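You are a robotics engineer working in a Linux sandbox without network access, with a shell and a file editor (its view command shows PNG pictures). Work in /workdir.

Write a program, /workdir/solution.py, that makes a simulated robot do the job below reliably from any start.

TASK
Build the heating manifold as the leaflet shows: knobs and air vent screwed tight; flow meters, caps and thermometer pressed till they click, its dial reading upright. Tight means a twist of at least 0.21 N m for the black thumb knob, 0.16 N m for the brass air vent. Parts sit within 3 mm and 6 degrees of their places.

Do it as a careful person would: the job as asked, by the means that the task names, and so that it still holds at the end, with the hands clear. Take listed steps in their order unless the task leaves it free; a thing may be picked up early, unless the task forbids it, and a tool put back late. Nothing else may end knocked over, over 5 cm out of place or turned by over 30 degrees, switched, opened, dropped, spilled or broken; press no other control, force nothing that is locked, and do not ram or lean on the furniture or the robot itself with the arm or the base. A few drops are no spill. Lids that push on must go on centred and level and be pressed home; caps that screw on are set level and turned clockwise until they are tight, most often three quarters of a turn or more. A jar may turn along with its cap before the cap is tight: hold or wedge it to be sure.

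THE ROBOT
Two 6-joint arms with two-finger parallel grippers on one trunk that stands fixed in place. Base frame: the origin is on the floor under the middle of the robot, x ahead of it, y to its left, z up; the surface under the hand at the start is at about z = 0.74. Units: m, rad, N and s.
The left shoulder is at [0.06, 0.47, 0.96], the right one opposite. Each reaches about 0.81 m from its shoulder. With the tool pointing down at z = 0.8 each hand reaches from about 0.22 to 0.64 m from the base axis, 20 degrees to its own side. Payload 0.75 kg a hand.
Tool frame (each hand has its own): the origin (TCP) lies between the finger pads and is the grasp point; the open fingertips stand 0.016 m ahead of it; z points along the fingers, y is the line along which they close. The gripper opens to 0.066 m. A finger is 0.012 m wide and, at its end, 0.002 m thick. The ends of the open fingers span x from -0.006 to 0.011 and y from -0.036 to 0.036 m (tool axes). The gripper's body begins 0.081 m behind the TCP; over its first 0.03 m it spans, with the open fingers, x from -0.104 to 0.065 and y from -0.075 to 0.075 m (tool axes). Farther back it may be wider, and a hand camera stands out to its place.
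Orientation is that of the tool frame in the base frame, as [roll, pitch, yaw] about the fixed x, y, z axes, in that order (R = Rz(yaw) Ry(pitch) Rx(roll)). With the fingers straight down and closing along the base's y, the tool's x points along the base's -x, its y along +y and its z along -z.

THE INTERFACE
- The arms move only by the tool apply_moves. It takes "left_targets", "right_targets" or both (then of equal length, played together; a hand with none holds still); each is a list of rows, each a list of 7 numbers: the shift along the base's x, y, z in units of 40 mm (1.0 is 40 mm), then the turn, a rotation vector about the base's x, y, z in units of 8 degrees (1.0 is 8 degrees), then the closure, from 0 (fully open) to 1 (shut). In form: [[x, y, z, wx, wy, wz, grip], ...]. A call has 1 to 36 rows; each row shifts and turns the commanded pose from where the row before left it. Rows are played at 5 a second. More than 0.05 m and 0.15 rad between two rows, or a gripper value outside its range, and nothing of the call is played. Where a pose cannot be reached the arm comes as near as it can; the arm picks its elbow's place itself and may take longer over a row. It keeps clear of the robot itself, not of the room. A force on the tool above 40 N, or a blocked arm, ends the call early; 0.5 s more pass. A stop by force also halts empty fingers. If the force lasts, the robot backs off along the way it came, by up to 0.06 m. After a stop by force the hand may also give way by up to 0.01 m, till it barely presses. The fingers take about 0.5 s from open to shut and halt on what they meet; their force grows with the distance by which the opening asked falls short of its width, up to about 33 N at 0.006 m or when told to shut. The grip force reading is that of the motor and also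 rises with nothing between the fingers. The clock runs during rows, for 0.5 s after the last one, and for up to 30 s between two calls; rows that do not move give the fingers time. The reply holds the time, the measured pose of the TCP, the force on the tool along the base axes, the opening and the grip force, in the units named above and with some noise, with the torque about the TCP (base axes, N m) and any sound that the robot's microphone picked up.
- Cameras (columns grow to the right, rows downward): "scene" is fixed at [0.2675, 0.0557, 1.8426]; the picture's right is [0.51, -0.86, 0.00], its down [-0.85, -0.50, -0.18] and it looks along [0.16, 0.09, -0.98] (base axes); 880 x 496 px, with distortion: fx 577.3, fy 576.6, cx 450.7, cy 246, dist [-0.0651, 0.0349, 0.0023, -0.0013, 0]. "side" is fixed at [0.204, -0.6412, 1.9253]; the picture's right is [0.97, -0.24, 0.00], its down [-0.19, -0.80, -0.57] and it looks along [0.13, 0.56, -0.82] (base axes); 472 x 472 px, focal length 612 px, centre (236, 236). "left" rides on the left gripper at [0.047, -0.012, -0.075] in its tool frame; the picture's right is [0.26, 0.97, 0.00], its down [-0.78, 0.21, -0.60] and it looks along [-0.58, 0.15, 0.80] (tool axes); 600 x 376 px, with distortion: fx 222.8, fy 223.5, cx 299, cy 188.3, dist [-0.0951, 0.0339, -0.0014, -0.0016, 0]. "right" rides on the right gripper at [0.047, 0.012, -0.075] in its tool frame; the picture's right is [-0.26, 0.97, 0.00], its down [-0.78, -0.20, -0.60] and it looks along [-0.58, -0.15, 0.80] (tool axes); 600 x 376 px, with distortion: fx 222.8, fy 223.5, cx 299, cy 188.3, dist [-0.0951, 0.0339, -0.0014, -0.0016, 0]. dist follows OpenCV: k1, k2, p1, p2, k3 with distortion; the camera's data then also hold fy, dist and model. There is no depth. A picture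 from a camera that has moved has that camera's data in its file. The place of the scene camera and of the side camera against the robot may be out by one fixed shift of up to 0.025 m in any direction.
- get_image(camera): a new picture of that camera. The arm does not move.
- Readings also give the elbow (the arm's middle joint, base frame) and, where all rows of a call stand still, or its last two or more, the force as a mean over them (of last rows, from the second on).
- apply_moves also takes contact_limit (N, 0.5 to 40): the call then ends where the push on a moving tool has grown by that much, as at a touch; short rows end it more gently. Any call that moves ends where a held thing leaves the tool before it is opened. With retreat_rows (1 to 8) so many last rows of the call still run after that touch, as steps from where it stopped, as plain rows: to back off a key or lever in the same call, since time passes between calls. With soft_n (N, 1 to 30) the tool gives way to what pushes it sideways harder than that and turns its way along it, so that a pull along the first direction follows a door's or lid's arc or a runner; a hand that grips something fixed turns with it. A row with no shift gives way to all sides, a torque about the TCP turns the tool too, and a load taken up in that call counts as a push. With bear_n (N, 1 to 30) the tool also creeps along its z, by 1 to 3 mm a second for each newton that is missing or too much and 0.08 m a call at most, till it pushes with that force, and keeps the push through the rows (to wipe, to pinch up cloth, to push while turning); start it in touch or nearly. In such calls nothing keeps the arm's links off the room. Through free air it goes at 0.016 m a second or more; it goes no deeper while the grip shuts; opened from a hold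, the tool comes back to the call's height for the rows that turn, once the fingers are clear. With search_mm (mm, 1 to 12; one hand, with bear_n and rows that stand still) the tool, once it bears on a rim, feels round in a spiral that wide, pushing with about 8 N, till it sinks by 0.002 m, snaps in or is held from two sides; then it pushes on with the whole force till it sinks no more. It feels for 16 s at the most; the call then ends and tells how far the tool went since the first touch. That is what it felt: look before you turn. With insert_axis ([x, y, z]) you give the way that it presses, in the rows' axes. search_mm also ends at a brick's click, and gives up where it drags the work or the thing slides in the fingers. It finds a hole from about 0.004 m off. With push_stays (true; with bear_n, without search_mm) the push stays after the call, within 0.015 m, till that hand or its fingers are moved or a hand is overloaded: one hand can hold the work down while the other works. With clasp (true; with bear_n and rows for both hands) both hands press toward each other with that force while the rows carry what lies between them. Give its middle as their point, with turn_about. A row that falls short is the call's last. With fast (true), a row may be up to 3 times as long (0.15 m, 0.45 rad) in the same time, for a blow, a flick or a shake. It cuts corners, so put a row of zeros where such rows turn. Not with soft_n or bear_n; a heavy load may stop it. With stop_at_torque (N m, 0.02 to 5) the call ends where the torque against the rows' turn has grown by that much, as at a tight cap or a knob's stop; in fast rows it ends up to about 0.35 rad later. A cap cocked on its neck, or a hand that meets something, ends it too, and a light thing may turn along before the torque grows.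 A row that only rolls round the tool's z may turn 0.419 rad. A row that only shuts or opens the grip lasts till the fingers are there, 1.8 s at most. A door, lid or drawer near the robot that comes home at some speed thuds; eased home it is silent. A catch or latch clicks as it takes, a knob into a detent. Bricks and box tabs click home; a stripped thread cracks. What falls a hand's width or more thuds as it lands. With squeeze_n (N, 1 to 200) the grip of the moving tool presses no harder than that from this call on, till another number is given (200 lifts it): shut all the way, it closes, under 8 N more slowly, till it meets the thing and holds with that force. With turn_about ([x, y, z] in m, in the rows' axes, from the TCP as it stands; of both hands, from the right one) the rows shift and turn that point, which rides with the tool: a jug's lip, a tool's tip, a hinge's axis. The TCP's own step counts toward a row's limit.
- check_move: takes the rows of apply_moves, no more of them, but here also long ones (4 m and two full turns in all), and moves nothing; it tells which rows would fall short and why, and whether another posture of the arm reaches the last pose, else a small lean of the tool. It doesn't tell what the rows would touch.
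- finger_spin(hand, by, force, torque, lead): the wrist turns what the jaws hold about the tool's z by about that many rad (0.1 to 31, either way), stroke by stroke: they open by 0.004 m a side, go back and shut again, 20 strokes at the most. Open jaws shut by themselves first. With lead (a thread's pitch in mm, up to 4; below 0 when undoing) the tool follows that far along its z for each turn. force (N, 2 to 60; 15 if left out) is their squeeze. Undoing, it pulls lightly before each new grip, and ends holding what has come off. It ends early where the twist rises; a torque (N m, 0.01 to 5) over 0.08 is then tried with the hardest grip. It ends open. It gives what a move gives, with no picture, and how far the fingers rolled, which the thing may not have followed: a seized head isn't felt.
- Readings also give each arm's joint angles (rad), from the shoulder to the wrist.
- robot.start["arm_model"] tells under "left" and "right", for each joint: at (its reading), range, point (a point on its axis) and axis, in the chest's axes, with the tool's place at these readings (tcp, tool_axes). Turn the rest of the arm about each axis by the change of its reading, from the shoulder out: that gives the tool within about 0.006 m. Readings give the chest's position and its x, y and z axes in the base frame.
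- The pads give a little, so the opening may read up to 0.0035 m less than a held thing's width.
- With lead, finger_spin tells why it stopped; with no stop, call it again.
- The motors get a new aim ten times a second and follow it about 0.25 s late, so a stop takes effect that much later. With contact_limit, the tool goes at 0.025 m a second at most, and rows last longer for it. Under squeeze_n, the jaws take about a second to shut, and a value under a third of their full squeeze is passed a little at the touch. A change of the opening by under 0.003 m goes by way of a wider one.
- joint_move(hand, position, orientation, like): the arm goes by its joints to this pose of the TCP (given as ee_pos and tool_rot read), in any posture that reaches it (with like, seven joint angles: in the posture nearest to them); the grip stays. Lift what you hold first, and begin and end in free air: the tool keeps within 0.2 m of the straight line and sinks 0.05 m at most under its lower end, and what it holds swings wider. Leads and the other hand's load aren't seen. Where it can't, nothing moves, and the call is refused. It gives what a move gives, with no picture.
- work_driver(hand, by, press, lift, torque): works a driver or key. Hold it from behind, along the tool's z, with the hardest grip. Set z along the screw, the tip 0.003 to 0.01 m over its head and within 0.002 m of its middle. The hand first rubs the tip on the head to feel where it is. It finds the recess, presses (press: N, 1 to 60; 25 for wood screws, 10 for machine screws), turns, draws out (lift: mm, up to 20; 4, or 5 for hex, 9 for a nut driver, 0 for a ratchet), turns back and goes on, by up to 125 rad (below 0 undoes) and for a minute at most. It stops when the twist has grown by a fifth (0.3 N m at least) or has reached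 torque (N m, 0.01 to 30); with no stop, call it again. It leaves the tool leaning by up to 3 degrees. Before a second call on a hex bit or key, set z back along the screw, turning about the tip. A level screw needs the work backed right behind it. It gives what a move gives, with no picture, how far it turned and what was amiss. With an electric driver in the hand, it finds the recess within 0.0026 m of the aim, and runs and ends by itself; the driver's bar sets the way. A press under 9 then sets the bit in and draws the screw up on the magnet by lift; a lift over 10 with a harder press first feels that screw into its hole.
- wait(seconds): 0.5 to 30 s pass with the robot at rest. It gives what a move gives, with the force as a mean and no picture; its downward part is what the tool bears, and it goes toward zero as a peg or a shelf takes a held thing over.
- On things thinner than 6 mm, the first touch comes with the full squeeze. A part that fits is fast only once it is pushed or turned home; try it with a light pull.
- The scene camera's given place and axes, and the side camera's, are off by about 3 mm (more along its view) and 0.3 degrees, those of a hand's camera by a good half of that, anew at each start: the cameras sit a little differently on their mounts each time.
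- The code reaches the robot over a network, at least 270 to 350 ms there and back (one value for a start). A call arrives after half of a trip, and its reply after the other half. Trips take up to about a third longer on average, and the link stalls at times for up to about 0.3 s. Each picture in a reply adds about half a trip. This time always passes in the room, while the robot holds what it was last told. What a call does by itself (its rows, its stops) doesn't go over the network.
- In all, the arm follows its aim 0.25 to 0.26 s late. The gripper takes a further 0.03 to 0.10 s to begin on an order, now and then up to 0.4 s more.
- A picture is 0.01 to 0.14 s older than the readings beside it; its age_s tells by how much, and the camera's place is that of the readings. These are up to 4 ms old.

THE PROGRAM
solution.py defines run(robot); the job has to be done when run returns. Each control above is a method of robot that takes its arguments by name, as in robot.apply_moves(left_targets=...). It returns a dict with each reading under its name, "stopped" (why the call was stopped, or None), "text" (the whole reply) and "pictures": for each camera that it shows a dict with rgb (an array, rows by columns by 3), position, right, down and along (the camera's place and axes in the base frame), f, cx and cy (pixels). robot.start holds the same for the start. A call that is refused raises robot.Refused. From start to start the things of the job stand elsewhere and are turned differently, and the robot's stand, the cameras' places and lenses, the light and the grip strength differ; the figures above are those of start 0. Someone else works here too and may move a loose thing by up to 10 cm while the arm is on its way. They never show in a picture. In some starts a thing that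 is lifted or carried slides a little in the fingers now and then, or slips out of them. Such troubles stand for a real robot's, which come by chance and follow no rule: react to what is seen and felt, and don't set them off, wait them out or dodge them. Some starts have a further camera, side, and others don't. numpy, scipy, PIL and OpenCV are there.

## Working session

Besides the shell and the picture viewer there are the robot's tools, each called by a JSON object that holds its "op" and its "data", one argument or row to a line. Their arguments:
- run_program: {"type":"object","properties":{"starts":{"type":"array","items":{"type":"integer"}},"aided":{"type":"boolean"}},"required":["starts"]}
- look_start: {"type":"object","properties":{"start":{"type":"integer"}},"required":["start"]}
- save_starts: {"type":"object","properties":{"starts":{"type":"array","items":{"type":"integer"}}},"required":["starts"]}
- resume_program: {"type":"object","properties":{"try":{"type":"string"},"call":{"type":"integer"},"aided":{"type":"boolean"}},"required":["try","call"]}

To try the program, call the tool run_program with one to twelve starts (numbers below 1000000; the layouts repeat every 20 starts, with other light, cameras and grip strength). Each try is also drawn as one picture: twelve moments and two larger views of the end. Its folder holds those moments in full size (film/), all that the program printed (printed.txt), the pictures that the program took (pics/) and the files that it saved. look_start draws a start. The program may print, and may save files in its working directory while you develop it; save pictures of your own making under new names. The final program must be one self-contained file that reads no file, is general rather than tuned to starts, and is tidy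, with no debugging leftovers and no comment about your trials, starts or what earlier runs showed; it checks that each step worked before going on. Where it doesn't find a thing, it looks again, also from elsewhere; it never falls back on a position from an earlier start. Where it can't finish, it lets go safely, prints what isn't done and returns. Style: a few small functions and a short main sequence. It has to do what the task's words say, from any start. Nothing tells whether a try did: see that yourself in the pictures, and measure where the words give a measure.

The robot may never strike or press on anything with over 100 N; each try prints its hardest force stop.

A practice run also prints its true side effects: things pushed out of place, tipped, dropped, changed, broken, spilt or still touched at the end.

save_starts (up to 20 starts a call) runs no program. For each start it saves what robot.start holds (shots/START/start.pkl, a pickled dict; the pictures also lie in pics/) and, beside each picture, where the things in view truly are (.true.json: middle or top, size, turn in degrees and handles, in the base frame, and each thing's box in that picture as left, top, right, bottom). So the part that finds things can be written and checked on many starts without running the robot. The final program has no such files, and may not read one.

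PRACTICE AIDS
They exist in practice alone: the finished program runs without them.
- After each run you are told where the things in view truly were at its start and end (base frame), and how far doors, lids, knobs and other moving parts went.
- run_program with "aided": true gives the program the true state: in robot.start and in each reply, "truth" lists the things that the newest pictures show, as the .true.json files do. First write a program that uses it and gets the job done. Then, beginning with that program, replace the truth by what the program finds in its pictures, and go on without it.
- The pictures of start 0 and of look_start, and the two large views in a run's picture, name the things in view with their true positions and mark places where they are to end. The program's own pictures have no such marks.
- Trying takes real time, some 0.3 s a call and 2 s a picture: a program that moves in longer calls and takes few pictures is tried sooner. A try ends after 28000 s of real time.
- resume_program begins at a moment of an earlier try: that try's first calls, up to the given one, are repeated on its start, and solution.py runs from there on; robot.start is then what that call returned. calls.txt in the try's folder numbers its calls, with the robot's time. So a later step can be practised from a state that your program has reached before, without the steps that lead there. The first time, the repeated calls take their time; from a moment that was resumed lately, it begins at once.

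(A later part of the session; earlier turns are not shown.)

```bash
cd /workdir; cat src/f_plan.py
```

```text
# ---------------------------------------------------------------- planning

# The leaflet's steps: the part, what it goes on and where (mm), and three heights above that place: where the
# part first meets its mate, where it has surely entered, and where it rests before it is pressed or screwed home.
Step = collections.namedtuple("Step", "kind base seat mouth within rest")
STEPS = [*(Step(kind, "plate", (x, 0, SADDLE_TOP), 12, 3.5, -2) for kind, x in zip(BARS, (SLOT, -SLOT))),
         *(Step("bridge", "plate", (0, y, 47), 22, 2.7, -1) for y in (SADDLE, -SADDLE)),
         *(Step("knob", "plate", (0, y, 62), 14, 10, 4) for y in (SADDLE, -SADDLE)),
         Step("vent", "supply bar", (0, PORTS[4], 32), 12, 7, 3),
         *(Step("flow meter", "supply bar", (0, y, 31), 13, 8, 1) for y in PORTS[3::-1]),
         *(Step("insert", "return bar", (0, y, 31), 13, 7.5, 2) for y in PORTS[3::-1]),
         *(Step("cap", "return bar", (0, y, 30.5), 30, 18, 1) for y in PORTS[3::-1]),
         Step("thermometer", "return bar", (0, PORTS[4], 31), 13, 8, 1)]
TORQUES, LEAST_TWIST, AMPLE_TWIST = {"knob": 0.28, "vent": 0.22}, 0.35, 0.45
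CLICKING = ("flow meter", "cap", "thermometer")

# The ways to hold each part: where the pads go (mm), the opening there, the fingers' tilts, how far they
# stay back, their headings and their sideways leans. A makeshift hold only serves to shift or turn a part.
Hold = collections.namedtuple("Hold", "point width tilts back headings leans makeshift", defaults=(0, (0,), (0,), False))
ANY, UPRIGHT = range(0, 360, 10), (-10, 0, 10, 18, 25, 31, 36, 41, 45, 49)
STEEP, ACROSS = (-56, -50, -44, 44, 50, 56, 62), (-115, -90, -65, 65, 90, 115)
FROM_BELOW = (-143, -137, -131, -125, 137, 143, 149, 165, 180)


def makeshift(tilts, *stations):
    """Holds on a part that has fallen over, each at a height along its axis and with an opening."""
    return [Hold((0, 0, height), width, tilts, back, makeshift=True) for height, width, back in stations]


def endwise(length):
    """The hold from end to end, for a part that has rolled against something."""
    return Hold((0, 0, length / 2), length, (0,), 4, leans=(-90, 90), makeshift=True)


HOLDS = {
    **dict.fromkeys(BARS, [Hold((0, 0, 42), 21, UPRIGHT[:9], headings=range(0, 360, 30))]),
    "bridge": [Hold((0, 0, 13.5), 20, UPRIGHT), Hold((0, 0, 19.5), 20, UPRIGHT[:8:2], makeshift=True),
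               *(Hold((x, 0, 13.5), 20, UPRIGHT[1:8:2], makeshift=True) for x in (-38, -22, 22, 38)),
               Hold((0, 0, 15), 20, (0, 18), leans=(-20, -10, 10, 20), makeshift=True), *makeshift(FROM_BELOW, (7.5, 20, 4)),
               Hold((0, 0, 11), 8, (-41, -36, -31, 0, 36, 41, 45, 49), 4, leans=(90,), makeshift=True)],
    "knob": [Hold((0, 0, 16), 29, UPRIGHT), Hold((0, 0, 12), 29, STEEP, 4.5), Hold((0, 0, 20), 29, UPRIGHT, makeshift=True),
             *makeshift(ACROSS, (12, 29, 3)), *makeshift(FROM_BELOW, (9, 29, 4)), endwise(18)],
    "vent": [Hold((0, 0, 48), 29, UPRIGHT), Hold((0, 0, 44), 29, STEEP, 4.5), *makeshift(FROM_BELOW, (32, 29, 4.5)),
             *makeshift(ACROSS, (33, 29, 3), (33, 28, 11), (14, 18, 3), (6, 10, 4))],
    "flow meter": [Hold((0, 0, 29), 19, UPRIGHT), Hold((0, 0, 46), 15, UPRIGHT), Hold((0, 0, 46), 15, STEEP, 4.5),
                   *makeshift(ACROSS, (22, 19, 4), (42, 15, 5)), endwise(58)],
    "insert": [Hold((0, 0, 25), 18, UPRIGHT), Hold((0, 0, 18), 18, STEEP, 4.5), *makeshift(ACROSS, (17, 18, 4.5)),
               *makeshift(FROM_BELOW, (14, 18, 4)), endwise(27)],
    "cap": [Hold((0, 0, 28), 28, UPRIGHT), Hold((0, 0, 33), 28, UPRIGHT[7:]), Hold((0, 0, 25), 28, STEEP, 4.5),
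            *makeshift(ACROSS, (18, 28, 3)), *makeshift(FROM_BELOW, (16, 28, 4.5), (7, 28, 2)), endwise(35)],
    "thermometer": [Hold((0, 0, 29), 35, UPRIGHT, headings=range(0, 360, 15))],
    "fallen thermometer": [*makeshift(UPRIGHT + STEEP + ACROSS, (27, 35, 4)),
                           *makeshift(FROM_BELOW, (24.5, 35, 4), (12, 13, 3))],
}
PAD, GAP = np.array([3.5, 0, 8]) * MM, 10
JOINT_LIMITS = np.array([(-1.5, -1.6, 0.42, -2.4, 0.18, -2.98), (1.7, 1.2, 2.9, 2.4, 2.12, 2.98)])
MARGINS, CROWDING = (0, 1, 2, 5), np.array([np.inf, 4, 1.2, 0.3, 0])

Move = collections.namedtuple("Move", "cost thing router arm grip width direct")


def grasp(point, heading, tilt, back=0, lean=0):
    """The tool's pose with the pads at a point (mm), or so far back from it, tilted towards the heading."""
    tool = np.eye(4)
    tool[:3, :3] = about(2, heading * DEG) @ about(0, lean * DEG) @ about(1, np.pi - tilt * DEG)
    tool[:3, 3] = np.array(point) * MM - tool[:3, :3] @ (PAD + (0, 0, back * MM))
    return tool


def turns(angles):
    return np.array([pose(turn=(0, 0, angle * DEG)) for angle in angles])


def symmetries(kind):
    return turns((0, 180) if kind == "bridge" else (0,) if kind in (*BARS, "thermometer") else ANY)


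@functools.lru_cache(None)
def grips(kind):
    """Tool poses in the part's frame, a row for each way and a column for each symmetry; each row's opening and makeshift."""
    rows = [(symmetries(kind) @ grasp(hold.point, heading, tilt, hold.back, lean), hold.width, hold.makeshift)
            for hold in HOLDS[kind] for heading, tilt, lean in itertools.product(hold.headings, hold.tilts, hold.leans)]
    return tuple(np.array(column) for column in zip(*rows))


@functools.lru_cache(None)
def hand_points(width, opening):
    """Points on the hand as it shuts from the opening to the width; its body is taken a little large."""
    def sheet(half_width, *profile):
        line = np.vstack([np.linspace(a, b, int(np.hypot(*np.subtract(a, b)) / 12) + 2) for a, b in zip(profile, profile[1:])])
        return [(x, y, z) for x, z in line for y in np.linspace(-half_width, half_width, half_width // 7 + 2)]

    body = (sheet(31, (69, -113), (69, -64), (30, -64)) + sheet(79, (36, -125), (36, -77), (-36, -77), (-36, -125))
            + sheet(36, (-36, -77), (-110, -77), (-110, -164)) + sheet(40, (44, -125), (44, -235)))
    fingers = Model(finger_model(opening, True).solids, 9)
    tips = [corner for corner in finger_model(width).corners if corner[2] > -5 * MM]
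    return np.float32(np.vstack([np.array(body) * MM, fingers.points, np.unique(fingers.corners, axis=0), tips]))


class Ground:
    """How high things stand over each cell, widened by each of the margins."""

    def __init__(self, heights):
        self.heights = heights
        discs = [cv2.getStructuringElement(cv2.MORPH_ELLIPSE, (2 * cells + 1,) * 2) for cells in MARGINS]
        self.widened = np.dstack([cv2.dilate(heights, disc) for disc in discs]) + np.float32(BENCH)

    def crowding(self, poses, points):
        """For each pose, the cost of how near the points that ride with it come to things; a light touch costs more."""
        points = apply_each(np.float32(poses), np.float32(points))
        column, row = np.moveaxis(np.clip(on_grid(points) + 0.5, 0, np.array(GRID.shape[1::-1]) - 1).astype(int), -1, 0)
        clearance = (points[..., 2:] - self.widened[row, column]).min(1)
        return np.minimum(CROWDING[(clearance > 2 * MM).sum(1)], 3 + CROWDING[(clearance > -1.5 * MM).sum(1)])


def strain(arm, tools):
    """How awkward each pose is for the arm: infinite where it cannot take it."""
    joints = arm.joints_for(tools)
    _, _, elbow, twist, pitch, roll = np.moveaxis(joints, -1, 0)
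    room = np.minimum(joints - JOINT_LIMITS[0], JOINT_LIMITS[1] - joints).min(-1)
    cost = (np.interp(elbow, (0.42, 0.6, 0.8, 1.1), (3, 2.5, 1.3, 0)) + np.interp(pitch, (0.2, 0.45), (1.2, 0))
            + np.interp(room, (0, 0.12), (2.5, 0)) + 0.5 * twist ** 2 + 0.06 * roll ** 2
            + 3 * (1 + tools[..., 2, 2]) + 20 * tools[..., 2, 1] ** 2)
    return np.where((room > 0) & (tools[..., 2, 2] < -0.42) & (np.abs(tools[..., 2, 1]) < 0.37), cost, np.inf)


def burden(arm, tools):
    """How hard it is to carry a bar over each pose: that takes a bent elbow and all the shoulder has."""
    joints = arm.joints_for(pose((0, 0, 0.1)) @ tools)
    load = np.abs(arm.loads(joints, BAR_WEIGHT)[..., 1]) - SHOULDER_STRENGTH
    return np.interp(joints[..., 2], (0.55, 0.75, 0.95), (20, 4, 0)) + np.interp(load, (1, 2, 3.3), (0, 2, 15))


def effort(arm, tools, width, ground, gap=GAP):
    """The cost of bringing the hand straight down to each pose and shutting it there; more where that went wrong before."""
    above = tools.copy()
    above[:, 2, 3] += 0.05
    cost = (strain(arm, tools) + strain(arm, above)) / 2
    for mishap in arm.mishaps:
        alike = (tools[:, :3, :3] * mishap[:3, :3]).sum((1, 2)) - 3
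        cost += 2.5 * np.exp(3 * alike - np.sum(np.square((tools[:, :2, 3] - mishap[:2, 3]) / 0.025), axis=1))
    possible = np.isfinite(cost)
    cost[possible] += ground.crowding(tools[possible], hand_points(width, width + gap))
    return cost


class Router:
    """Finds how to move a part to its goal: at once, or by way of a free spot on the bench."""

    def __init__(self, bench, thing, goal, ignoring=()):
        self.bench, self.thing, self.goal = bench, thing, goal
        self.kind = "fallen thermometer" if thing.kind == "thermometer" and not thing.upright else thing.kind
        self.ground = bench.ground([thing, *ignoring], Thing(thing.kind, goal))

    def effort(self, arm, tools, width):
        return effort(arm, tools, width, self.ground) + (burden(arm, tools) if self.kind in BARS else 0)

    def efforts(self, place):
        """The cost of each grip at this place: by arm, way and symmetry."""
        tools, widths, makeshifts = grips(self.kind)
        costs = np.full((len(self.bench.arms),) + tools.shape[:2], np.inf)
        tools = place @ tools
        for (index, arm), width in itertools.product(enumerate(self.bench.arms), set(widths)):
            some = (widths == width)[:, None] & (tools[..., 2, 2] < -0.42) & (np.abs(tools[..., 2, 1]) < 0.37)
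            costs[index, some] = self.effort(arm, tools[some], width)
        costs[:, makeshifts] += np.inf if place is self.goal else 1
        return costs

    def lifts(self, place):
        """Like efforts, but a bar also costs where it is too heavy for the shoulder, most of all if that would have to rise."""
        costs = self.efforts(place)
        for index, arm in enumerate(self.bench.arms if self.kind in BARS else ()):
            here, there = (arm.joints_for(end @ grips(self.kind)[0]) for end in (place, self.goal))
            excess = np.abs(arm.loads(here, BAR_WEIGHT)[..., 1]) - SHOULDER_STRENGTH
            heaviness = np.interp(excess, (-1.2, -0.2, 0.5, 2.2), (0, 1.5, 15, 30), right=np.inf)
            costs[index] += heaviness * np.where(there[..., 1] > here[..., 1], 0.3, 1)
        return costs

    def hindrance(self, direct):
        """The cost of the best grip where the part rests and, if it is to go there, of the best one at its goal."""
        return self.efforts(self.thing.place).min() + (self.efforts(self.goal).min() if direct and self.thing.upright else 0)

    def attitudes(self):
        """How the part may be put down, the best first: upright or, if it has fallen over, halfway there or still as it lies.

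        Each is the lean at which it is let go, the lean at which it comes to rest, and its roll.
        """
        yield 0, 0, 0
        if not self.thing.upright and self.kind not in BARS:
            model, rise = self.thing.model, self.thing.place[2, 2]
            lies = min(RESTS[self.thing.kind], key=lambda rest: abs(resting(model, rest.lean, 0, rest.roll)[2, 2] - rise))
            if lies.lean == 180:
                yield (88, 0, 0) if self.kind == "bridge" else (100, 90, 0)
            yield lies.lean, lies.lean, lies.roll

    def spots(self, attitude):
        """Roomy spots on the bench for the part in this attitude, each with its cost."""
        home = apply(self.bench.plate.place, (-0.16, 0, 0))
        room = cv2.distanceTransform(np.uint8((self.ground.heights == 0) & ~self.bench.foreign), cv2.DIST_L2, 5) * CELL
        centres = level(0)[::2, ::2].reshape(-1, 3)
        centres = centres[centres[:, 0] > home[0] - 0.06]
        feet = centres[:, None] + apply(attitude, self.thing.model.points[::5])
        column, row = np.moveaxis(np.clip(on_grid(feet), 0, np.array(room.shape[::-1]) - 1).astype(int), -1, 0)
        clearance = room[row, column].min(1)
        ample = 0.02 if self.kind in BARS else 0.085 if self.kind == "bridge" and abs(attitude[2, 2]) < 0.5 else 0.045
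        costs = 60 * np.maximum(ample - clearance, 0) + 3 * np.linalg.norm(centres - home, axis=1)
        costs[clearance <= 8 * MM] = np.inf
        for visit in [self.thing.place, *self.bench.visits]:
            turn = visit[:3, :3].T @ attitude[:3, :3]
            alike = np.trace(turn) > 2.8 or self.kind in ROUND and abs(visit[2, 2] * attitude[2, 2]) > 0.9
            costs += 3 * alike * (np.linalg.norm(centres - apply(visit, self.thing.model.middle), axis=1) < 0.05)
        for _ in range(8):
            centre = centres[costs.argmin()]
            if np.isfinite(costs.min()):
                yield pose(centre), costs.min()
            costs[np.linalg.norm(centres - centre, axis=1) < 0.07] = np.inf

    def stops(self):
        """Poses in which the part may be put down, each with the cost of the rest of its way."""
        stops, exits = [], self.efforts(self.goal).min(2)
        for lean, final, roll in self.attitudes():
            exits = np.min([exits] + [self.efforts(place).min(2) + cost for place, cost in stops], axis=0)
            limit = 16 + min((cost for _, cost in stops), default=0)
            for yaw in range(0, 360, 30 if len(symmetries(self.kind)) < 3 or lean % 180 else 360):
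                attitude, settled = (resting(self.thing.model, angle, yaw * DEG, roll) for angle in (lean, final))
                for spot, cost in self.spots(attitude):
                    onward = min((self.lifts(spot @ settled).min(2) + exits).min(), limit)
                    stops.append((spot @ attitude, cost + (4 if lean or roll else 2) + onward))
        return stops

    def best(self, arrival, direct, enough=6.5):
        """The cheapest destination, given a function that tells the costs of the ways to arrive at one."""
        costs, place = arrival(self.goal) if direct else np.array([np.inf]), self.goal
        for stop, rest in sorted(self.stops, key=lambda stop: stop[1]) if costs.min() > enough else ():
            if rest < costs.min():
                costs, place = min((costs, place), (arrival(stop) + rest, stop), key=lambda route: route[0].min())
        return costs.min(), np.unravel_index(costs.argmin(), costs.shape), place

    def move(self, direct=True):
        """The next move of the part from where it rests."""
        first = self.lifts(self.thing.place)
        if np.isinf(first.min()):
            return Move(np.inf, self.thing, self, None, None, None, direct)
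        cost, way, place = self.best(lambda place: first.min(2) + self.efforts(place).min(2), direct)
        tools, widths, _ = grips(self.kind)
        arm, row = way if np.isfinite(cost) else (0, 0)
        return Move(cost, self.thing, self, self.bench.arms[arm], tools[row, first[arm, row].argmin()], widths[row],
                    place is self.goal)

    def drop_off(self, arm, direct):
        """Where to take the part as it sits in the hand, and how turned."""
        choices, grip = symmetries(self.kind), inverse(arm.held)
        cost, way, place = self.best(lambda place: self.effort(arm, place @ choices @ grip, arm.move.width), direct, 12)
        if np.isinf(cost):
            raise Trouble(f"nowhere to put the {self.thing.kind}")
        return place, choices[way]


def shut_in(bench, index):
    """The loose parts that no hand could take any more once this step is done."""
    step, later = STEPS[index], [step.kind for step in STEPS[index + 1:]]
    for thing in bench.loose:
        if thing.kind in later and np.linalg.norm(thing.middle - bench.goal(step)[:3, 3]) < 0.25:
            router = Router(bench, thing, bench.goal(step), bench.loose)
            now = router.efforts(thing.place).min()
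            router.ground = Ground(np.maximum(router.ground.heights, Thing(step.kind, router.goal).heights))
            if router.efforts(thing.place).min() > max(now + 1, 4.5):
                yield thing


def next_move(bench, index):
    """What to move next for this step: its own part, or one that is in the way or would be shut in."""
    step = STEPS[index]
    goal = raised(bench.goal(step), max(step.rest, 0) * MM)

    def aside(thing):
        its_step = next(later for later in STEPS[index:] if later.kind == thing.kind)
        return Router(bench, thing, bench.goal(its_step)).move(direct=False)

    def hindering(move):
        own = move is moves[0]
        hindrance, ends = move.router.hindrance(own), [move.thing.middle] + [goal[:3, 3]] * own
        near = sorted((thing for thing in bench.loose if thing is not move.thing and hindrance > 5),
                      key=lambda thing: np.linalg.norm(thing.middle - ends, axis=1).min())[:5]

        def helps(things):
            return Router(bench, move.thing, goal, things).hindrance(own) < hindrance - 2.5
        return [thing for thing in near if helps([thing])] or (near[:2] if np.isinf(hindrance) and helps(near) else [])

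    endangered = list(shut_in(bench, index))
    own = [thing for thing in bench.loose if thing.kind == step.kind]
    if not own:
        raise Trouble(f"no {step.kind} in sight")
    moves = [min((Router(bench, thing, goal).move() for thing in [thing for thing in own if thing in endangered] or own),
                 key=lambda move: move.cost)]
    ways = [Thing(step.kind, raised(end, height * MM)) for end in (moves[0].thing.place, goal) for height in range(0, 60, 12)]
    obstacles = [thing for thing in bench.loose if thing in endangered or any(thing.clashes(way) for way in ways)]
    for _ in range(3):
        obstacles = [thing for thing in obstacles + hindering(moves[-1]) if all(thing is not move.thing for move in moves)]
        if not obstacles:
            break
        moves, obstacles = moves + [min(map(aside, obstacles), key=lambda move: move.cost)], []
    moves = [move for move in moves if np.isfinite(move.cost)]
    if not moves:
        raise Trouble(f"no way to take the {step.kind}")
    return moves[-1]


def best_stroke(bench, thing):
    """The arm, the fingers' tilt and heading, and the angle that turn this screw the farthest at one stroke."""
    (point, width, tilts, *_), options = HOLDS[thing.kind][0], []
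    ground, headings = bench.ground([thing]), np.arange(-200, 201, 10)
    for arm, tilt in itertools.product(bench.arms, tilts[1:]):
        tools = np.array([grasp(thing.place[:3, 3] / MM + point, heading, tilt) for heading in headings])
        costs = effort(arm, tools, width, ground, 14)
        for first, last in itertools.combinations(range(len(headings)), 2):
            if 3 <= last - first <= 18:
                cost = costs[first:last + 1].max() + 30 / (last - first)
                options.append((cost, arm, tilt, headings[last], 10 * (last - first)))
    cost, *stroke = min(options, key=lambda option: option[0])
    if np.isinf(cost):
        raise Trouble(f"no room to turn the {thing.kind}")
    return stroke
```

```bash
cd /workdir; cat src/g_skills.py
```

```text
# ---------------------------------------------------------------- the bench and the way over it

# Where each hand looks from to see the whole bench: x, y (mm), heading, tilt. The first two show the plate.
TOURS = {
    "right": [(380, -50, 50, 15), (440, -90, 85, 15), (570, -150, 0, 20), (450, -350, 90, 20), (410, -250, 120, -10),
              (250, -250, 90, -10), (210, -100, 0, -10)],
    "left": [(380, 220, -40, 15), (470, 230, -90, 20), (530, 100, -30, 20), (530, 350, 30, -10), (490, 400, 60, -10),
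             (530, 400, 30, 5), (290, 350, -30, -10), (250, 350, 0, 5), (210, 250, 0, 5)],
}
TOUR_HEIGHT, PLATFORM_EDGE, PLATFORM_HEIGHT = 910, 0.18, 0.094
OPEN_AIR = Ground(np.full(GRID.shape[:2], 0.125, np.float32))


def within_reach(arm, tool):
    while arm.joints_for(tool)[2] < 0.5:
        tool = nudged(tool, np.r_[0.005 * unit(arm.shoulder - apply(tool, (0, 0, -WRIST_TO_TOOL))), 0, 0, 0])
    return tool


def travel(arm, goal, ground, load=()):
    """Rises, swings over at the lowest height that clears everything, and comes down on the goal."""
    start, routes = arm.tool, []
    points = np.vstack([hand_points(20, round(arm.opening)), hand_points(20, round(arm.gap)), *load])
    for rise in np.arange(0.025, 0.2, 0.02):
        up, over = (within_reach(arm, raised(tool, max(goal[2, 3] + rise - tool[2, 3], 0))) for tool in (start, goal))
        middle = swing(arm.joints_for(up), arm.joints_for(over))
        sagged = pose((0, 0, -0.02)) @ arm.tool_at(middle)
        routes.append((min(ground.crowding(sagged, points).max(), 9), up, middle, over))
    _, up, middle, over = min(routes[::-1 if routes[-1][0] == 9 else 1], key=lambda route: route[0])
    ascent, descent = arm.joints_for(straight(start, up)), arm.joints_for(straight(over, goal))
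    arm.follow(np.r_[ascent, middle[:1], middle, middle[-1:], descent])
    if np.linalg.norm(arm.tool[:3, 3] - goal[:3, 3]) > 0.06:
        raise Trouble(f"the {arm.name} hand fell short")


def park(arm):
    """Takes the arm out of the other's way and out of the scene camera's sight."""
    goal = grasp((10, -arm.side * 230, 1000), arm.side * 101, 0)
    if np.linalg.norm(arm.tool[:3, 3] - goal[:3, 3]) > 0.08:
        travel(arm, goal, OPEN_AIR)


class Bench:
    """What stands where, in the frame of the scene camera."""

    def __init__(self, robot):
        self.robot, self.arms = robot, [Arm(robot, name) for name in TOURS]
        self.plate, self.fixed, self.loose, self.camera_lift = None, [], [], 0.0
        self.visits, self.glimpses = [], []
        self.asides = itertools.cycle([(0, 0), (10, 40), (10, -40), (35, 0)])

    def thing(self, kind):
        return next((thing for thing in self.fixed if thing.kind == kind), None)

    def goal(self, step):
        base = self.thing(step.base)
        place = base.place if base else self.goal(next(other for other in STEPS if other.kind == step.base))
        return place @ pose(np.array(step.seat) * MM)

    def count_in(self, thing, step, offset=(0,) * 6):
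        """Takes the part as mounted."""
        thing.place, thing.base = nudged(self.goal(step), offset), self.thing(step.base)
        self.loose.remove(thing)
        self.fixed.append(thing)

    def ground(self, without=(), covered_by=None):
        """The heights of all things but these; what a part will cover once it is in place does not count."""
        heights = np.max([self.scenery] + [thing.heights for thing in self.fixed + self.loose if thing not in without], axis=0)
        if covered_by:
            heights = np.where(covered_by.heights > 0, np.minimum(heights, covered_by.place[2, 3] - BENCH), heights)
        return Ground(np.float32(heights))

    def assembly(self, base):
        """One model of the base and all that is mounted on it."""
        parts = [thing for thing in self.fixed if thing is base or thing.base is base]
        return Model([(colour, *(apply(inverse(base.place) @ thing.place, ring * MM) / MM for ring in rings))
                      for thing in parts for colour, *rings in thing.model.solids], 3)

    def in_view(self, view, base=None, *but):
        """The view, aware of the mounted things that may hide something."""
        view.occluders += [(thing.model, thing.place) for thing in self.fixed
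                           if thing.base and thing.base is not base and thing not in (base, *but)]
        return view

    def overview(self):
        """A picture from above with both arms out of the way. The first one also places the plate."""
        for arm in self.arms:
            park(arm)
        picture = self.robot.get_image(camera="scene")["pictures"]["scene"]
        if not self.plate:
            view, model = View(picture, camera_of(picture)), MODELS["plate"]
            guesses = itertools.islice(proposals([view], "plate", RESTS["plate"][0], False), 6)
            fits = [Fit(view, model, guess.place @ turn, spread(5, 12, 0.3, 2))
                    for guess in guesses for turn in turns((0, 180))]
            fit = max(fits, key=lambda fit: fit.score - 0.1 * (fit.place[0, 0] < 0), default=None)
            if not fit or fit.score < 0.35:
                raise Trouble("no base plate in sight")
            self.camera_lift = BENCH - fit.place[2, 3]
            self.plate = Thing("plate", pose((*fit.place[:2, 3], BENCH), (0, 0, yaw_of(fit.place))))
            self.fixed.append(self.plate)
            self.foreign, self.scenery = surroundings(View(picture, raised(view.camera, self.camera_lift)), self.plate)
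        return View(picture, raised(camera_of(picture), self.camera_lift))

    def tour(self, arm, aside):
        """Pictures of the bench from one hand, so far aside of its usual spots; those of the plate calibrate the arm."""
        shots, model, place = [], self.assembly(self.plate), self.plate.place
        arm.gap = FULL_OPENING
        for x, y, heading, tilt in TOURS[arm.name]:
            travel(arm, within_reach(arm, grasp((x + aside[0], y + aside[1], TOUR_HEIGHT), heading, tilt)), OPEN_AIR)
            picture = arm.look().picture
            arm.find_fingers(picture)
            shots.append((picture, arm.joints))
            fit = Fit(self.in_view(arm.view(*shots[-1]), self.plate), model, place, arm.vagueness(arm.joints, place[:3, 3]))
            if fit.score > 0.4 and fit.share > 0.25:
                arm.learn(arm.joints, place, fit)
        park(arm)
        return [arm.view(*shot) for shot in shots]

    def survey(self, index):
        """Finds the parts of this step and of the later ones, each time from other spots."""
        aside = next(self.asides)
        views = [self.overview()] + [view for arm in self.arms for view in self.tour(arm, aside)] + self.glimpses
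        platform = GRID[:, 0, 0] < PLATFORM_EDGE + np.mean([arm.errors[12] for arm in self.arms])
        self.scenery[platform], self.foreign[platform] = PLATFORM_HEIGHT, True
        wanted = [step.kind for step in STEPS[index:]] + ["rack"] * (not self.thing("rack"))
        found = find([self.in_view(view) for view in views], wanted, self.fixed, self.foreign, self.loose)
        self.fixed += [thing for thing in found if thing.kind == "rack"]
        self.loose, self.glimpses = [thing for thing in found if thing.kind != "rack"], []


# ---------------------------------------------------------------- looking closely

def sight(bench, arm, thing, place, across):
    """Where the hand's camera sees a loose part that should be near this place."""
    view = bench.in_view(arm.look(), None, thing)
    doubt = Thing(thing.kind, place).doubt(across / 2) + spread(across, across / 2, 0.3, 0.3 * (thing.kind not in ROUND))
    shifts = (0, 0.042, -0.042) if thing.kind in BARS else (0,)
    fits = [Fit(view, thing.model, place @ pose((0, shift, 0)), doubt) for shift in shifts]
    if fits[0].score < max(0.26, *(fit.score - 0.02 for fit in fits)):
        bench.glimpses.append(view)
        raise Trouble(f"the {thing.kind} is not where it was")
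    return fits[0].place


def check_hold(arm, shift=0.4, turn=0.25):
    """Learns from a picture how the part sits in the hand; returns the view.

    The part is taken to have moved by about so many millimetres and degrees, unless the picture clearly shows that it slid.
    """
    view, thing, tool = arm.look(), arm.move.thing, arm.tool
    carry = lever(tool[:3, :3] @ (arm.held[:3, 3] - PAD)) @ np.kron(np.eye(2), tool[:3, :3])
    steady, fits = (0, (shift, shift / 2, shift), (2.5 if arm.payload else turn,) * 3), []
    for handicap, shifts, angles in (steady, (0.13, (3, 0.7, 3), (1.5, 7, 1.5)), (0.2, (6, 2, 6), (6, 12, 6))):
        doubt = np.diag(np.square(np.r_[np.multiply(shifts, MM), np.multiply(angles, DEG)]))
        fit = Fit(view, thing.model, tool @ arm.held, carry @ doubt @ carry.T)
        fits.append((fit.score - handicap, fit))
    score, fit = max(fits, key=lambda pair: pair[0])
    if score < 0.18:
        raise Trouble(f"the {thing.kind} does not sit well in the hand")
    arm.held = inverse(tool) @ fit.place
    if thing.kind == "thermometer" and arm.move.direct:
        arm.held = arm.held @ dial_turn(view, fit.place)
    view.occluders.append((thing.model, fit.place))
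    return view


def site_in(view, bench, arm, step):
    """Where this view shows the place of the step's part, or None if it does not show it well."""
    base = bench.thing(step.base)
    doubt = arm.vagueness(arm.joints, base.place[:3, 3]) + spread(1.2, 1.8, 0.3, 0.2)
    fit = Fit(bench.in_view(view, base), bench.assembly(base), base.place, doubt)
    miss = difference(fit.place, base.place)
    if fit.score > 0.3 and miss @ np.linalg.solve(doubt, miss) < 25:
        return fit.place @ pose(np.array(step.seat) * MM)


def check_seat(bench, arm, thing, step):
    """Makes sure that the part sits in its place, if need be from farther off, and counts it as mounted."""
    goal, (across, lean, yaw) = bench.goal(step), (0.7, 2, 0) if thing.kind in ROUND else (2, 1, 1.5)
    for _ in range(3):
        view = arm.look()
        view.occluders.append((thing.model, goal))
        seen = site_in(view, bench, arm, step)
        seen = goal if seen is None else seen
        view = bench.in_view(arm.view(view.picture, arm.joints))
        fit = Fit(view, thing.model, raised(seen, 2 * MM), spread(across, 4, lean, yaw))
        empty = Fit(view, OPEN_PORT, seen, spread(0.5, 0.5, 0.1, 0)).score if thing.kind == "insert" else 0
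        miss = difference(fit.place, seen)
        near = abs(miss[2]) < 3.5 * MM and np.hypot(*miss[:2]) < 4 * MM and np.linalg.norm(miss[3:]) < 7 * DEG
        if near and fit.score > max(0.28, empty):
            return bench.count_in(thing, step, miss * ON_THE_LEVEL * (thing.kind not in ROUND))
        arm.slide(within_reach(arm, raised(arm.tool, 0.02)), still=2)
    raise Trouble(f"the {thing.kind} does not sit in its place")


# ---------------------------------------------------------------- handling

def roomy_gap(ground, tool, width):
    """How wide the fingers may open at this pose."""
    wide = min(width + 24, FULL_OPENING)
    return wide if ground.crowding(tool[None], hand_points(width, wide))[0] < 1 else width + GAP


def approach(bench, arm, thing, grip, gap):
    """Brings the open fingers round the part; returns the part's pose as this hand sees it."""
    for other in bench.arms:
        if other is not arm:
            park(other)
    arm.gap = gap
    travel(arm, raised(thing.place @ grip, 0.055), bench.ground())
    place = sight(bench, arm, thing, thing.place, 4)
    for height in (0.038, 0.012):
        arm.creep(raised(place @ grip, height), PAD)
    place = sight(bench, arm, thing, place, 1.5)
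    arm.settle(place @ grip, PAD, across=0.9)
    return place


def shut(arm, kind, width):
    arm.set_fingers(0, squeeze_n=12 if kind == "bridge" else 200)
    if abs(arm.opening - width) > 4.5:
        raise Trouble(f"the fingers missed the {kind}")


def pick(bench, move):
    """Lifts the part."""
    arm, thing = move.arm, move.thing
    place = approach(bench, arm, thing, move.grip, roomy_gap(bench.ground([thing]), thing.place @ move.grip, move.width))
    shut(arm, thing.kind, move.width)
    arm.move, arm.held, arm.payload = move, inverse(arm.tool) @ place, BAR_WEIGHT * (thing.kind in BARS)
    arm.slide(within_reach(arm, raised(arm.tool, 0.05)), 0.012, still=2)
    if not arm.holds:
        raise Trouble(f"the {thing.kind} slipped")
    check_hold(arm, 1.5, 0.5 if thing.upright else 3)


def let_go(arm, gap):
    """Opens the fingers and draws them up and away."""
    arm.move, arm.payload = None, 0.0
    arm.set_fingers(gap, squeeze_n=200)
    arm.slide(within_reach(arm, raised(arm.tool, 0.045)), 0.012)


def carry(bench, arm, place):
    """Takes the part over the place; a heavy one a little short of it, because the arm mends a miss best outwards."""
    thing, short = arm.move.thing, 1.7 * MM * arm.payload * unit(arm.shoulder - place[:3, 3]) * (1, 1, 0)
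    travel(arm, pose(short) @ place @ inverse(arm.held), bench.ground([thing]), [apply(arm.held, thing.model.points[::5])])


def height_over(arm, place):
    """How many millimetres the held part is above the place."""
    return difference(arm.tool @ arm.held, place)[2] / MM


def lower(arm, place, height):
    """Lowers the part to so many millimetres above the place."""
    arm.creep(raised(place, height * MM) @ inverse(arm.held), arm.held[:3, 3], 0.005, still=2)


def touch_down(arm, place, heights):
    """Lowers the part through these heights above the place till something bears it."""
    for height in heights:
        lower(arm, place, height)
        if arm.ease():
            return


def lay_flat(arm, thing):
    """Lowers a bridge that stands slanted on its end onto its feet; it turns between the pads while the hand rights itself."""
    tool, foot = arm.tool, pose(min(apply(thing.place, thing.model.corners), key=lambda corner: corner[2]))
    fall = unit(np.cross(thing.place[:3, 2], (0, 0, 1))) * np.arccos(thing.place[2, 2])
    righting, pads = np.cross((0, 0, 1), tool[:3, 2]), apply(tool, PAD)

    def tipped(share):
        return foot @ pose(turn=share * fall) @ inverse(foot)
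    tools = [pose(apply(tipped(0.9 * share), pads), 0.7 * share ** 2 * righting) @ pose(-pads) @ tool for share in eased(12)]
    arm.follow(arm.joints_for([raised(tool, -5 * MM) for tool in [tool, *tools]]), still=2)
    thing.place = tipped(1) @ thing.place


def set_down(bench, arm, place):
    """Puts the part on the bench."""
    thing, width = arm.move.thing, arm.move.width
    carry(bench, arm, raised(place, 0.035))
    with contextlib.suppress(Trouble):
        check_hold(arm)
    arm.settle(raised(place, 0.012) @ inverse(arm.held), arm.held[:3, 3], across=2)
    touch_down(arm, place, range(4, -16, -3))
    thing.place = nudged(place, difference(arm.tool @ arm.held, place) * ON_THE_LEVEL)
    if thing.kind == "bridge" and abs(thing.place[2, 2]) < 0.5 and abs(arm.held[1, 1]) > 0.9:
        lay_flat(arm, thing)
    arm.set_fingers(width + 3)
    let_go(arm, roomy_gap(bench.ground([thing]), arm.tool, width))
    bench.visits.append(place)
    if thing.upright:
        thing.place = nudged(thing.place, difference(sight(bench, arm, thing, thing.place, 2.5), thing.place) * ON_THE_LEVEL)


def put_down_here(arm):
    """Lowers the part onto whatever lies below it."""
    thing = arm.move.thing
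    thing.place = arm.tool @ arm.held
    touch_down(arm, thing.place, range(-6, -200, -6))
    thing.place = arm.tool @ arm.held


def offer(bench, arm, step, turn):
    """Brings the part just over its mate, by pictures that show both; returns its place as this hand sees it."""
    place = bench.goal(step) @ turn
    for height in (22, 13):
        lower(arm, place, step.mouth + height)
        seen = site_in(check_hold(arm), bench, arm, step)
        place = place if seen is None else seen @ turn
    return place


def press(arm):
    """Presses down ever harder; tells whether it clicked. Each joint is led by what it gives, so the hand keeps its line."""
    start = last = arm.joints
    with contextlib.suppress(Trouble):
        for force in (8, 14, 20, 26):
            if not arm.clicked:
                aim = start - arm.give(start) * force
                arm.steer(np.linspace(last, aim, 4))
                last = aim
        arm.steer(np.linspace(last, start, 4), still=0)
    return arm.clicked


def feed(arm, place, step):
    """Lowers the part into its mate, wriggling it where it catches; tells whether it went in."""
    lower(arm, place, step.mouth + 2)
    for height, enough in ((step.mouth - 7, step.mouth - 2.5), (step.rest, step.within)):
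        lower(arm, place, height)
        for radius in (2.5, 4.5):
            if height_over(arm, place) > enough and not arm.clicked:
                arm.wriggle(radius * MM)
                place = nudged(place, difference(arm.tool @ arm.held, place) * (1, 1, 0, 0, 0, 0))
        if height_over(arm, place) > enough:
            return False
    return True


def insert(bench, arm, step, turn):
    """Lowers the part onto its mate and presses home one that clicks; failing that, looks again and tries a little aside."""
    arm.clicked = False
    carry(bench, arm, raised(bench.goal(step) @ turn, (step.mouth + 40) * MM))
    for shift in [(0, 0), (0, 0), (0, 2), (0, -2), (2, 0), (-2, 0)]:
        place = nudged(offer(bench, arm, step, turn), np.r_[shift, 0, 0, 0, 0] * MM)
        arm.settle(raised(place, (step.mouth + 7) * MM) @ inverse(arm.held), arm.held[:3, 3], upward=3.5)
        entered = feed(arm, place, step)
        if (arm.clicked or entered and press(arm)) if step.kind in CLICKING else entered:
            return
        arm.slide(within_reach(arm, raised(arm.tool, 0.05)), 0.012, still=2)
        check_hold(arm, 1, 0.7)
    raise Trouble(f"the {step.kind} does not go in")


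def swivel(arm, angle, rise=0.0, **options):
    """Turns the hand about the upright through its pads; tells whether the torque stopped it."""
    pads, shares = pose(apply(arm.tool, PAD)), eased(int(abs(angle) / 8) + 1)
    tools = [pads @ pose((0, 0, rise * share), (0, 0, angle * share * DEG)) @ inverse(pads) @ arm.tool for share in shares]
    return arm.follow(arm.joints_for(tools), **options)


def nip_up(arm):
    """Twists on in small steps till the twist, with the joints' friction, is ample; tells whether the part resisted.

    The steps reach far enough for fingers that slip over a corner of the part to catch on its next flats.
    """
    twists = [0]
    while len(twists) < 8 and max(twists) < AMPLE_TWIST:
        swivel(arm, -7, still=3)
        twists.append(arm.twist)
    return max(twists) > LEAST_TWIST


def screw(bench, thing):
    """Turns the part clockwise, stroke by stroke, till two strokes running meet the torque; returns the arm."""
    (point, width, *_), stops = HOLDS[thing.kind][0], 0
    arm, tilt, heading, stroke = best_stroke(bench, thing)
    thing.place, grip = pose(thing.place[:3, 3]), grasp(point, heading, tilt)
    place = approach(bench, arm, thing, grip, width + 14)

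    def turned():
        return (30 - yaw_of(arm.tool @ inverse(grip)) / DEG) % 360 - 30
    for _ in range(3600 // stroke + 8):
        arm.settle(place @ grip, PAD, across=1.5, upward=3.5, tries=3)
        if abs(arm.miss(place @ grip, PAD)[2]) > 5 * MM:
            continue
        shut(arm, thing.kind, width)
        height = arm.tool[2, 3]
        stopped = swivel(arm, -stroke, -3 * MM, still=2, stop_at_torque=TORQUES[thing.kind])
        stops = stops + 1 if stopped and (not stops or turned() < 25) else 0
        if stops > 1 and nip_up(arm):
            let_go(arm, width + 14)
            return arm
        if arm.tool[2, 3] > height + 3 * MM:
            arm.slide(raised(arm.tool, height - arm.tool[2, 3]), still=2)
            arm.ease()
        arm.set_fingers(width + 14)
        swivel(arm, turned(), (place @ grip)[2, 3] + 3 * MM - arm.tool[2, 3])
        fit = Fit(bench.in_view(arm.look()), thing.model, place, spread(1.5, 1, 0.3, 0))
        place = pose(fit.place[:3, 3]) if fit.score > 0.23 else place
    raise Trouble(f"the {thing.kind} does not get tight")


def dial_error(bench, arm, thing):
    """By how many degrees the mounted thermometer's dial is turned from upright."""
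    view = bench.in_view(arm.look(), None, thing)
    fit = Fit(view, thing.model, thing.place, spread(3, 3, 1.5, 0))
    if fit.score < 0.26:
        raise Trouble("the dial does not show")
    return yaw_of(inverse(thing.place) @ fit.place @ dial_turn(view, fit.place)) / DEG


def turn_dial(bench, thing):
    """Turns the mounted thermometer towards upright; returns the arm."""
    point, width, *_ = HOLDS[thing.kind][0]
    arm, tilt, heading, stroke = best_stroke(bench, thing)
    approach(bench, arm, thing, grasp(point, heading - stroke / 2 - yaw_of(thing.place) / DEG, tilt), width + 14)
    error = dial_error(bench, arm, thing)
    shut(arm, thing.kind, width)
    swivel(arm, np.clip(-error, -stroke / 2, stroke / 2), still=2)
    let_go(arm, width + 14)
    return arm
```

```bash
cd /workdir; cat src/h_main.py src/b_models.py src/exp.py 2>/dev/null || cat exp.py; cat mk.sh
```

```text
# ---------------------------------------------------------------- the job

MOVES_PER_TRY, TRIES_PER_STEP, DIAL_TOLERANCE = 8, 8, 3.5


def mount(bench, arm, step, turn):
    """Puts the held part in its place; a click tells that it is home."""
    thing, width = arm.move.thing, arm.move.width
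    insert(bench, arm, step, turn)
    arm.move, thing.place = None, raised(bench.goal(step), max(step.rest, 0) * MM) @ turn
    if thing.kind in CLICKING:
        bench.count_in(thing, step)
    let_go(arm, roomy_gap(bench.ground([thing], thing), arm.tool, width))


def bring(bench, index):
    """Moves parts till the step's own is in its place; returns that part and the arm that brought it."""
    for _ in range(MOVES_PER_TRY):
        move = next_move(bench, index)
        pick(bench, move)
        place, turn = move.router.drop_off(move.arm, move.direct)
        if place is move.router.goal:
            mount(bench, move.arm, STEPS[index], turn)
            return move.thing, move.arm
        set_down(bench, move.arm, place @ turn)
        if not move.thing.upright:
            bench.survey(index)
    raise Trouble("the parts keep getting in the way")


def do_step(bench, index):
    step = STEPS[index]
    if step.kind in TORQUES:
        begun = [thing for thing in bench.loose if thing.kind == step.kind and thing.upright
                 and np.linalg.norm(difference(thing.place, bench.goal(step))[:3] * (2, 2, 1)) < 9 * MM]
        thing = begun[0] if begun else bring(bench, index)[0]
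        arm = screw(bench, thing)
    else:
        thing, arm = bring(bench, index)
    if step.kind not in CLICKING:
        check_seat(bench, arm, thing, step)


def free_hands(bench):
    """Stands on the bench what a hand still holds, and takes both hands clear."""
    for arm in bench.arms:
        for _ in range(2):
            with contextlib.suppress(Trouble, bench.robot.Refused):
                if arm.holds:
                    place, turn = arm.move.router.drop_off(arm, direct=False)
                    set_down(bench, arm, place @ turn)
        with contextlib.suppress(Trouble, bench.robot.Refused):
            if arm.holds:
                put_down_here(arm)
        for _ in range(2):
            with contextlib.suppress(Trouble, bench.robot.Refused):
                if not arm.gap:
                    let_go(arm, min(arm.opening + GAP, FULL_OPENING))
                park(arm)


def recover(bench, task, trouble):
    """Tells of the trouble, notes where the hands were, so as to shun these poses, and frees the hands."""
    print(f"{task}: {trouble}")
    for arm in bench.arms:
        arm.mishaps.append(arm.tool)
    free_hands(bench)


def see_through(bench, index):
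    """Does a step and tells whether it worked. After trouble it looks over the whole bench again and tries anew."""
    bench.visits = []
    for attempt in range(TRIES_PER_STEP):
        try:
            if attempt or not index:
                bench.survey(index)
            do_step(bench, index)
        except (Trouble, bench.robot.Refused) as trouble:
            recover(bench, f"Step {index + 1}, {STEPS[index].kind}", trouble)
        if sum(bool(thing.base) for thing in bench.fixed) > index:
            return True
    return False


def right_dial(bench):
    """Looks at the mounted thermometer and turns it if need be; tells whether its dial reads upright."""
    thing = bench.thing("thermometer")
    arm = min(bench.arms, key=lambda arm: np.linalg.norm(arm.tool[:3, 3] - thing.middle))
    for attempt in range(TRIES_PER_STEP):
        try:
            arm = turn_dial(bench, thing) if attempt else arm
            if abs(dial_error(bench, arm, thing)) < DIAL_TOLERANCE:
                return True
        except (Trouble, bench.robot.Refused) as trouble:
            recover(bench, "Dial", trouble)
    return False


def run(robot):
    bench = Bench(robot)
    for index in range(len(STEPS)):
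        if not see_through(bench, index):
            print("Not done:", ", ".join(step.kind for step in STEPS[index:]))
            return
    upright = right_dial(bench)
    free_hands(bench)
    print("The manifold is built." if upright else "Not done: the dial does not read upright")


# ---------------------------------------------------------------- the things on the bench

PORTS = (84, 42, 0, -42, -84)
SLOT, SADDLE = 37, 122
PLATE_TOP, SADDLE_TOP, STUD_TOP, BAR_HEIGHT, PORT_TOP = 12, 24, 76, 30, 44
RACK_TOP, DIAL = 18, 34
RACK_HOLES = list(itertools.product((99, 35.5, -19, -71.8, -124.5), (-29.8, 29.8)))


def plate_model():
    solids = [block(DARK, (-78, 78), (-156, 156), (0, PLATE_TOP))]
    for end in (1, -1):
        y = (end * (SADDLE - 10), end * (SADDLE + 10))
        solids += [block(GREY, (-60, 60), y, (PLATE_TOP, SADDLE_TOP)), block(GREY, (-21.4, 21.4), y, (SADDLE_TOP, 33)),
                   wedge(GREY, ((-21.4, 21.4), y, 33), ((-19, 19), y, 36)),
                   drum(GREY, 3, (36, STUD_TOP), (0, end * SADDLE), 12)]
        for row, colour in ((1, RED), (-1, BLUE)):
            solids += [drum(GREY, 4.4, (PLATE_TOP, 16), (row * 69, end * 146), 12),
                       block(colour, (row * 25, row * 49), (end * 141, end * 148), (PLATE_TOP, 36)),
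                       block(GREY, (row * 52.6, row * 60), y, (SADDLE_TOP, 33)),
                       wedge(GREY, ((row * 52.6, row * 60), y, 33), ((row * 55, row * 60), y, 36))]
    return Model(solids)


def bar_model(band):
    def beam(colour, y, half):
        ring = np.array([(2.5 - half, -half), (half - 2.5, -half), (half, 2.5 - half), (half, half - 2.5)])
        x, z = np.vstack([ring, -ring]).T
        return (colour, *(np.c_[x, [end] * 8, z + BAR_HEIGHT / 2] for end in sorted(y, reverse=True)))

    solids = [beam(GREY, (-139, 139), 15), beam(band, (102.5, 105.5), 15.15), beam(band, (-102.5, -105.5), 15.15)]
    for y in PORTS:
        solids += [drum(BRASS, 10.7, (BAR_HEIGHT, PORT_TOP), (0, y)), bore(6, PORT_TOP, (0, y))]
    for y, (radius, span) in itertools.product(PORTS[:4], ((10.5, (15, 21)), (8, (21, 30)))):
        solids.append(moved(drum(BRASS, radius, span, sides=12), (0, y, 15), (0, -np.pi / 2, 0)))
    return Model(solids)


def turned(*steps, more=()):
    """A turned part from its steps: colour, radius, lower and upper height, and the upper radius of a cone."""
    return Model([drum(colour, radius, (low, high), top_radius=max(cone, default=None))
                  for colour, radius, low, high, *cone in steps] + list(more), 1.5)


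@functools.lru_cache(None)
def finger_model(opening, solid=False):
    """Both fingers in the tool's frame: their open frames, or their bulk, which hides things."""
    solids = []
    for side in (1, -1):
        def cut(x, z):
            return x, (side * (opening / 2 + 0.102 * (16 - z)), side * (opening / 2 + 2.5 + 0.29 * (16 - z))), z
        solids += [wedge(DARK, cut((-6.8, 12.9), -1.2), cut((-0.7, 8.9), 16)),
                   wedge(DARK, cut((-25.9, -16.5), -55.4), cut((-6.8, 3), -1.2)),
                   wedge(DARK, cut((11.2, 22.6), -42.8), cut((3, 12.9), -1.2)),
                   wedge(DARK, cut((22.9, 27.3), -55.4), cut((11.2, 25.2), -42.8)),
                   wedge(DARK, cut((-25, 26), -66), cut((-25.9, 27.3), -55.4))]
        if solid:
            solids += [wedge(DARK, cut((-22, 14), -46), cut((-6, 6), -1.2)),
                       block(DARK, (-27, 30.5), (side * (opening / 2 + 6), side * (opening / 2 + 33)), (-81, -46))]
    return Model(solids, 50 if solid else 2)


OPEN_PORT = Model([bore(6, 13)], 1)
MODELS = {
    "plate": plate_model(),
    "rack": Model([block(WOOD, (-148, 148), (-52.5, 52.5), (0, RACK_TOP))] + [bore(6, RACK_TOP, at) for at in RACK_HOLES]),
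    "supply bar": bar_model(RED),
    "return bar": bar_model(BLUE),
    "bridge": Model([block(GREY, (-58, 58), (-10, 10), (7, 15)), block(GREY, (53, 58), (-10, 10), (0, 7)),
                     block(GREY, (-58, -53), (-10, 10), (0, 7)), bore(3.6, 15), bore(3.6, 6.9)]),
    "knob": turned((BRASS, 8, 0, 5.3), (DARK, 14.5, 5.3, 18.1), more=[bore(3, 18.1), bore(3, -0.1)]),
    "vent": turned((BRASS, 5.6, 0, 12.4), (BRASS, 10.3, 12.4, 18.6), (BRASS, 13.2, 18.6, 20.5, 14.8), (BRASS, 14.8, 20.5, 49),
                   (BRASS, 15.6, 49, 57), (DARK, 4, 57, 65)),
    "flow meter": turned((BRASS, 5.7, 0, 12.8), (BRASS, 10.3, 12.8, 18), (RED, 9.6, 18, 28.3), (WHITE, 7.75, 28.3, 56.2),
                         (WHITE, 7.75, 56.2, 58.5, 5.6)),
    "insert": turned((BRASS, 5.7, 0, 12), (BRASS, 9, 12, 24), (GREY, 1.6, 24, 28)),
    "cap": turned((BLUE, 14.3, 0, 32.2), (BLUE, 14.3, 32.2, 35.2, 12.2), more=[bore(11.5, -0.1)]),
    "thermometer": turned((BRASS, 5.9, 0, 13), (GREY, 7.2, 13, 21.5), (WHITE, 16.2, 21.5, 21.6), (GREY, 16.3, 21.6, 23.2, 17.9),
                          (GREY, 17.9, 23.2, 33.9), (WHITE, 17.5, 33.9, DIAL)),
}

import re
N=int(re.search(r'start(\d+)',os.getcwd()).group(1));_insert=insert
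def dropper(frac):
    def ins(bench,arm,step,turn):
        def rows_(steps,**o):
            k=int(round(frac*(len(steps)-1)));say('DROP at row',k+1,'of',len(steps))
            rows=[[*map(float,s[:3]/0.04),*map(float,s[3:]/(8*DEG)),1.0 if j<k else .5] for j,s in enumerate(steps)][:k+2]
            arm.note(arm.robot.apply_moves(**{arm.name+'_targets':rows+[[0]*6+[.5]]*3}));arm.gap=33
        arm.play_rows=rows_
        try: carry(bench,arm,raised(bench.goal(step)@turn,(step.mouth+40)*MM))
        finally: del arm.play_rows
        bench.loose.remove(arm.move.thing);let_go(arm,33);raise Trouble('dropped')
    return ins
def drops(robot):
    global insert,find
    bench=Bench(robot);bench.survey(0)
    for i,frac in enumerate((.55+.45*(N%10)/9,.5+.5*((N*3)%10)/9)):
        insert=dropper(frac)
        for _ in range(2):
            try: bring(bench,i)
            except Trouble as e:
                free_hands(bench)
                if 'dropped' in str(e): break
                bench.survey(i)
    global _find
    _find=lambda views,wanted,known,foreign,hints=():list(hints);bench.survey(0)
def MAIN(robot): return drops(robot) if N>=1000 else _run(robot)
#!/bin/sh
# mk.sh final | dev | exp
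cd /workdir
case "$1" in
 final) cat src/[a-h]_*.py > solution.py;;
 dev) cat src/[a-h]_*.py devwrap.py > solution.py;;
 exp) cat src/[a-h]_*.py devwrap.py exp.py > solution.py;;
esac
python3 -c "import ast;ast.parse(open('solution.py').read())"
```

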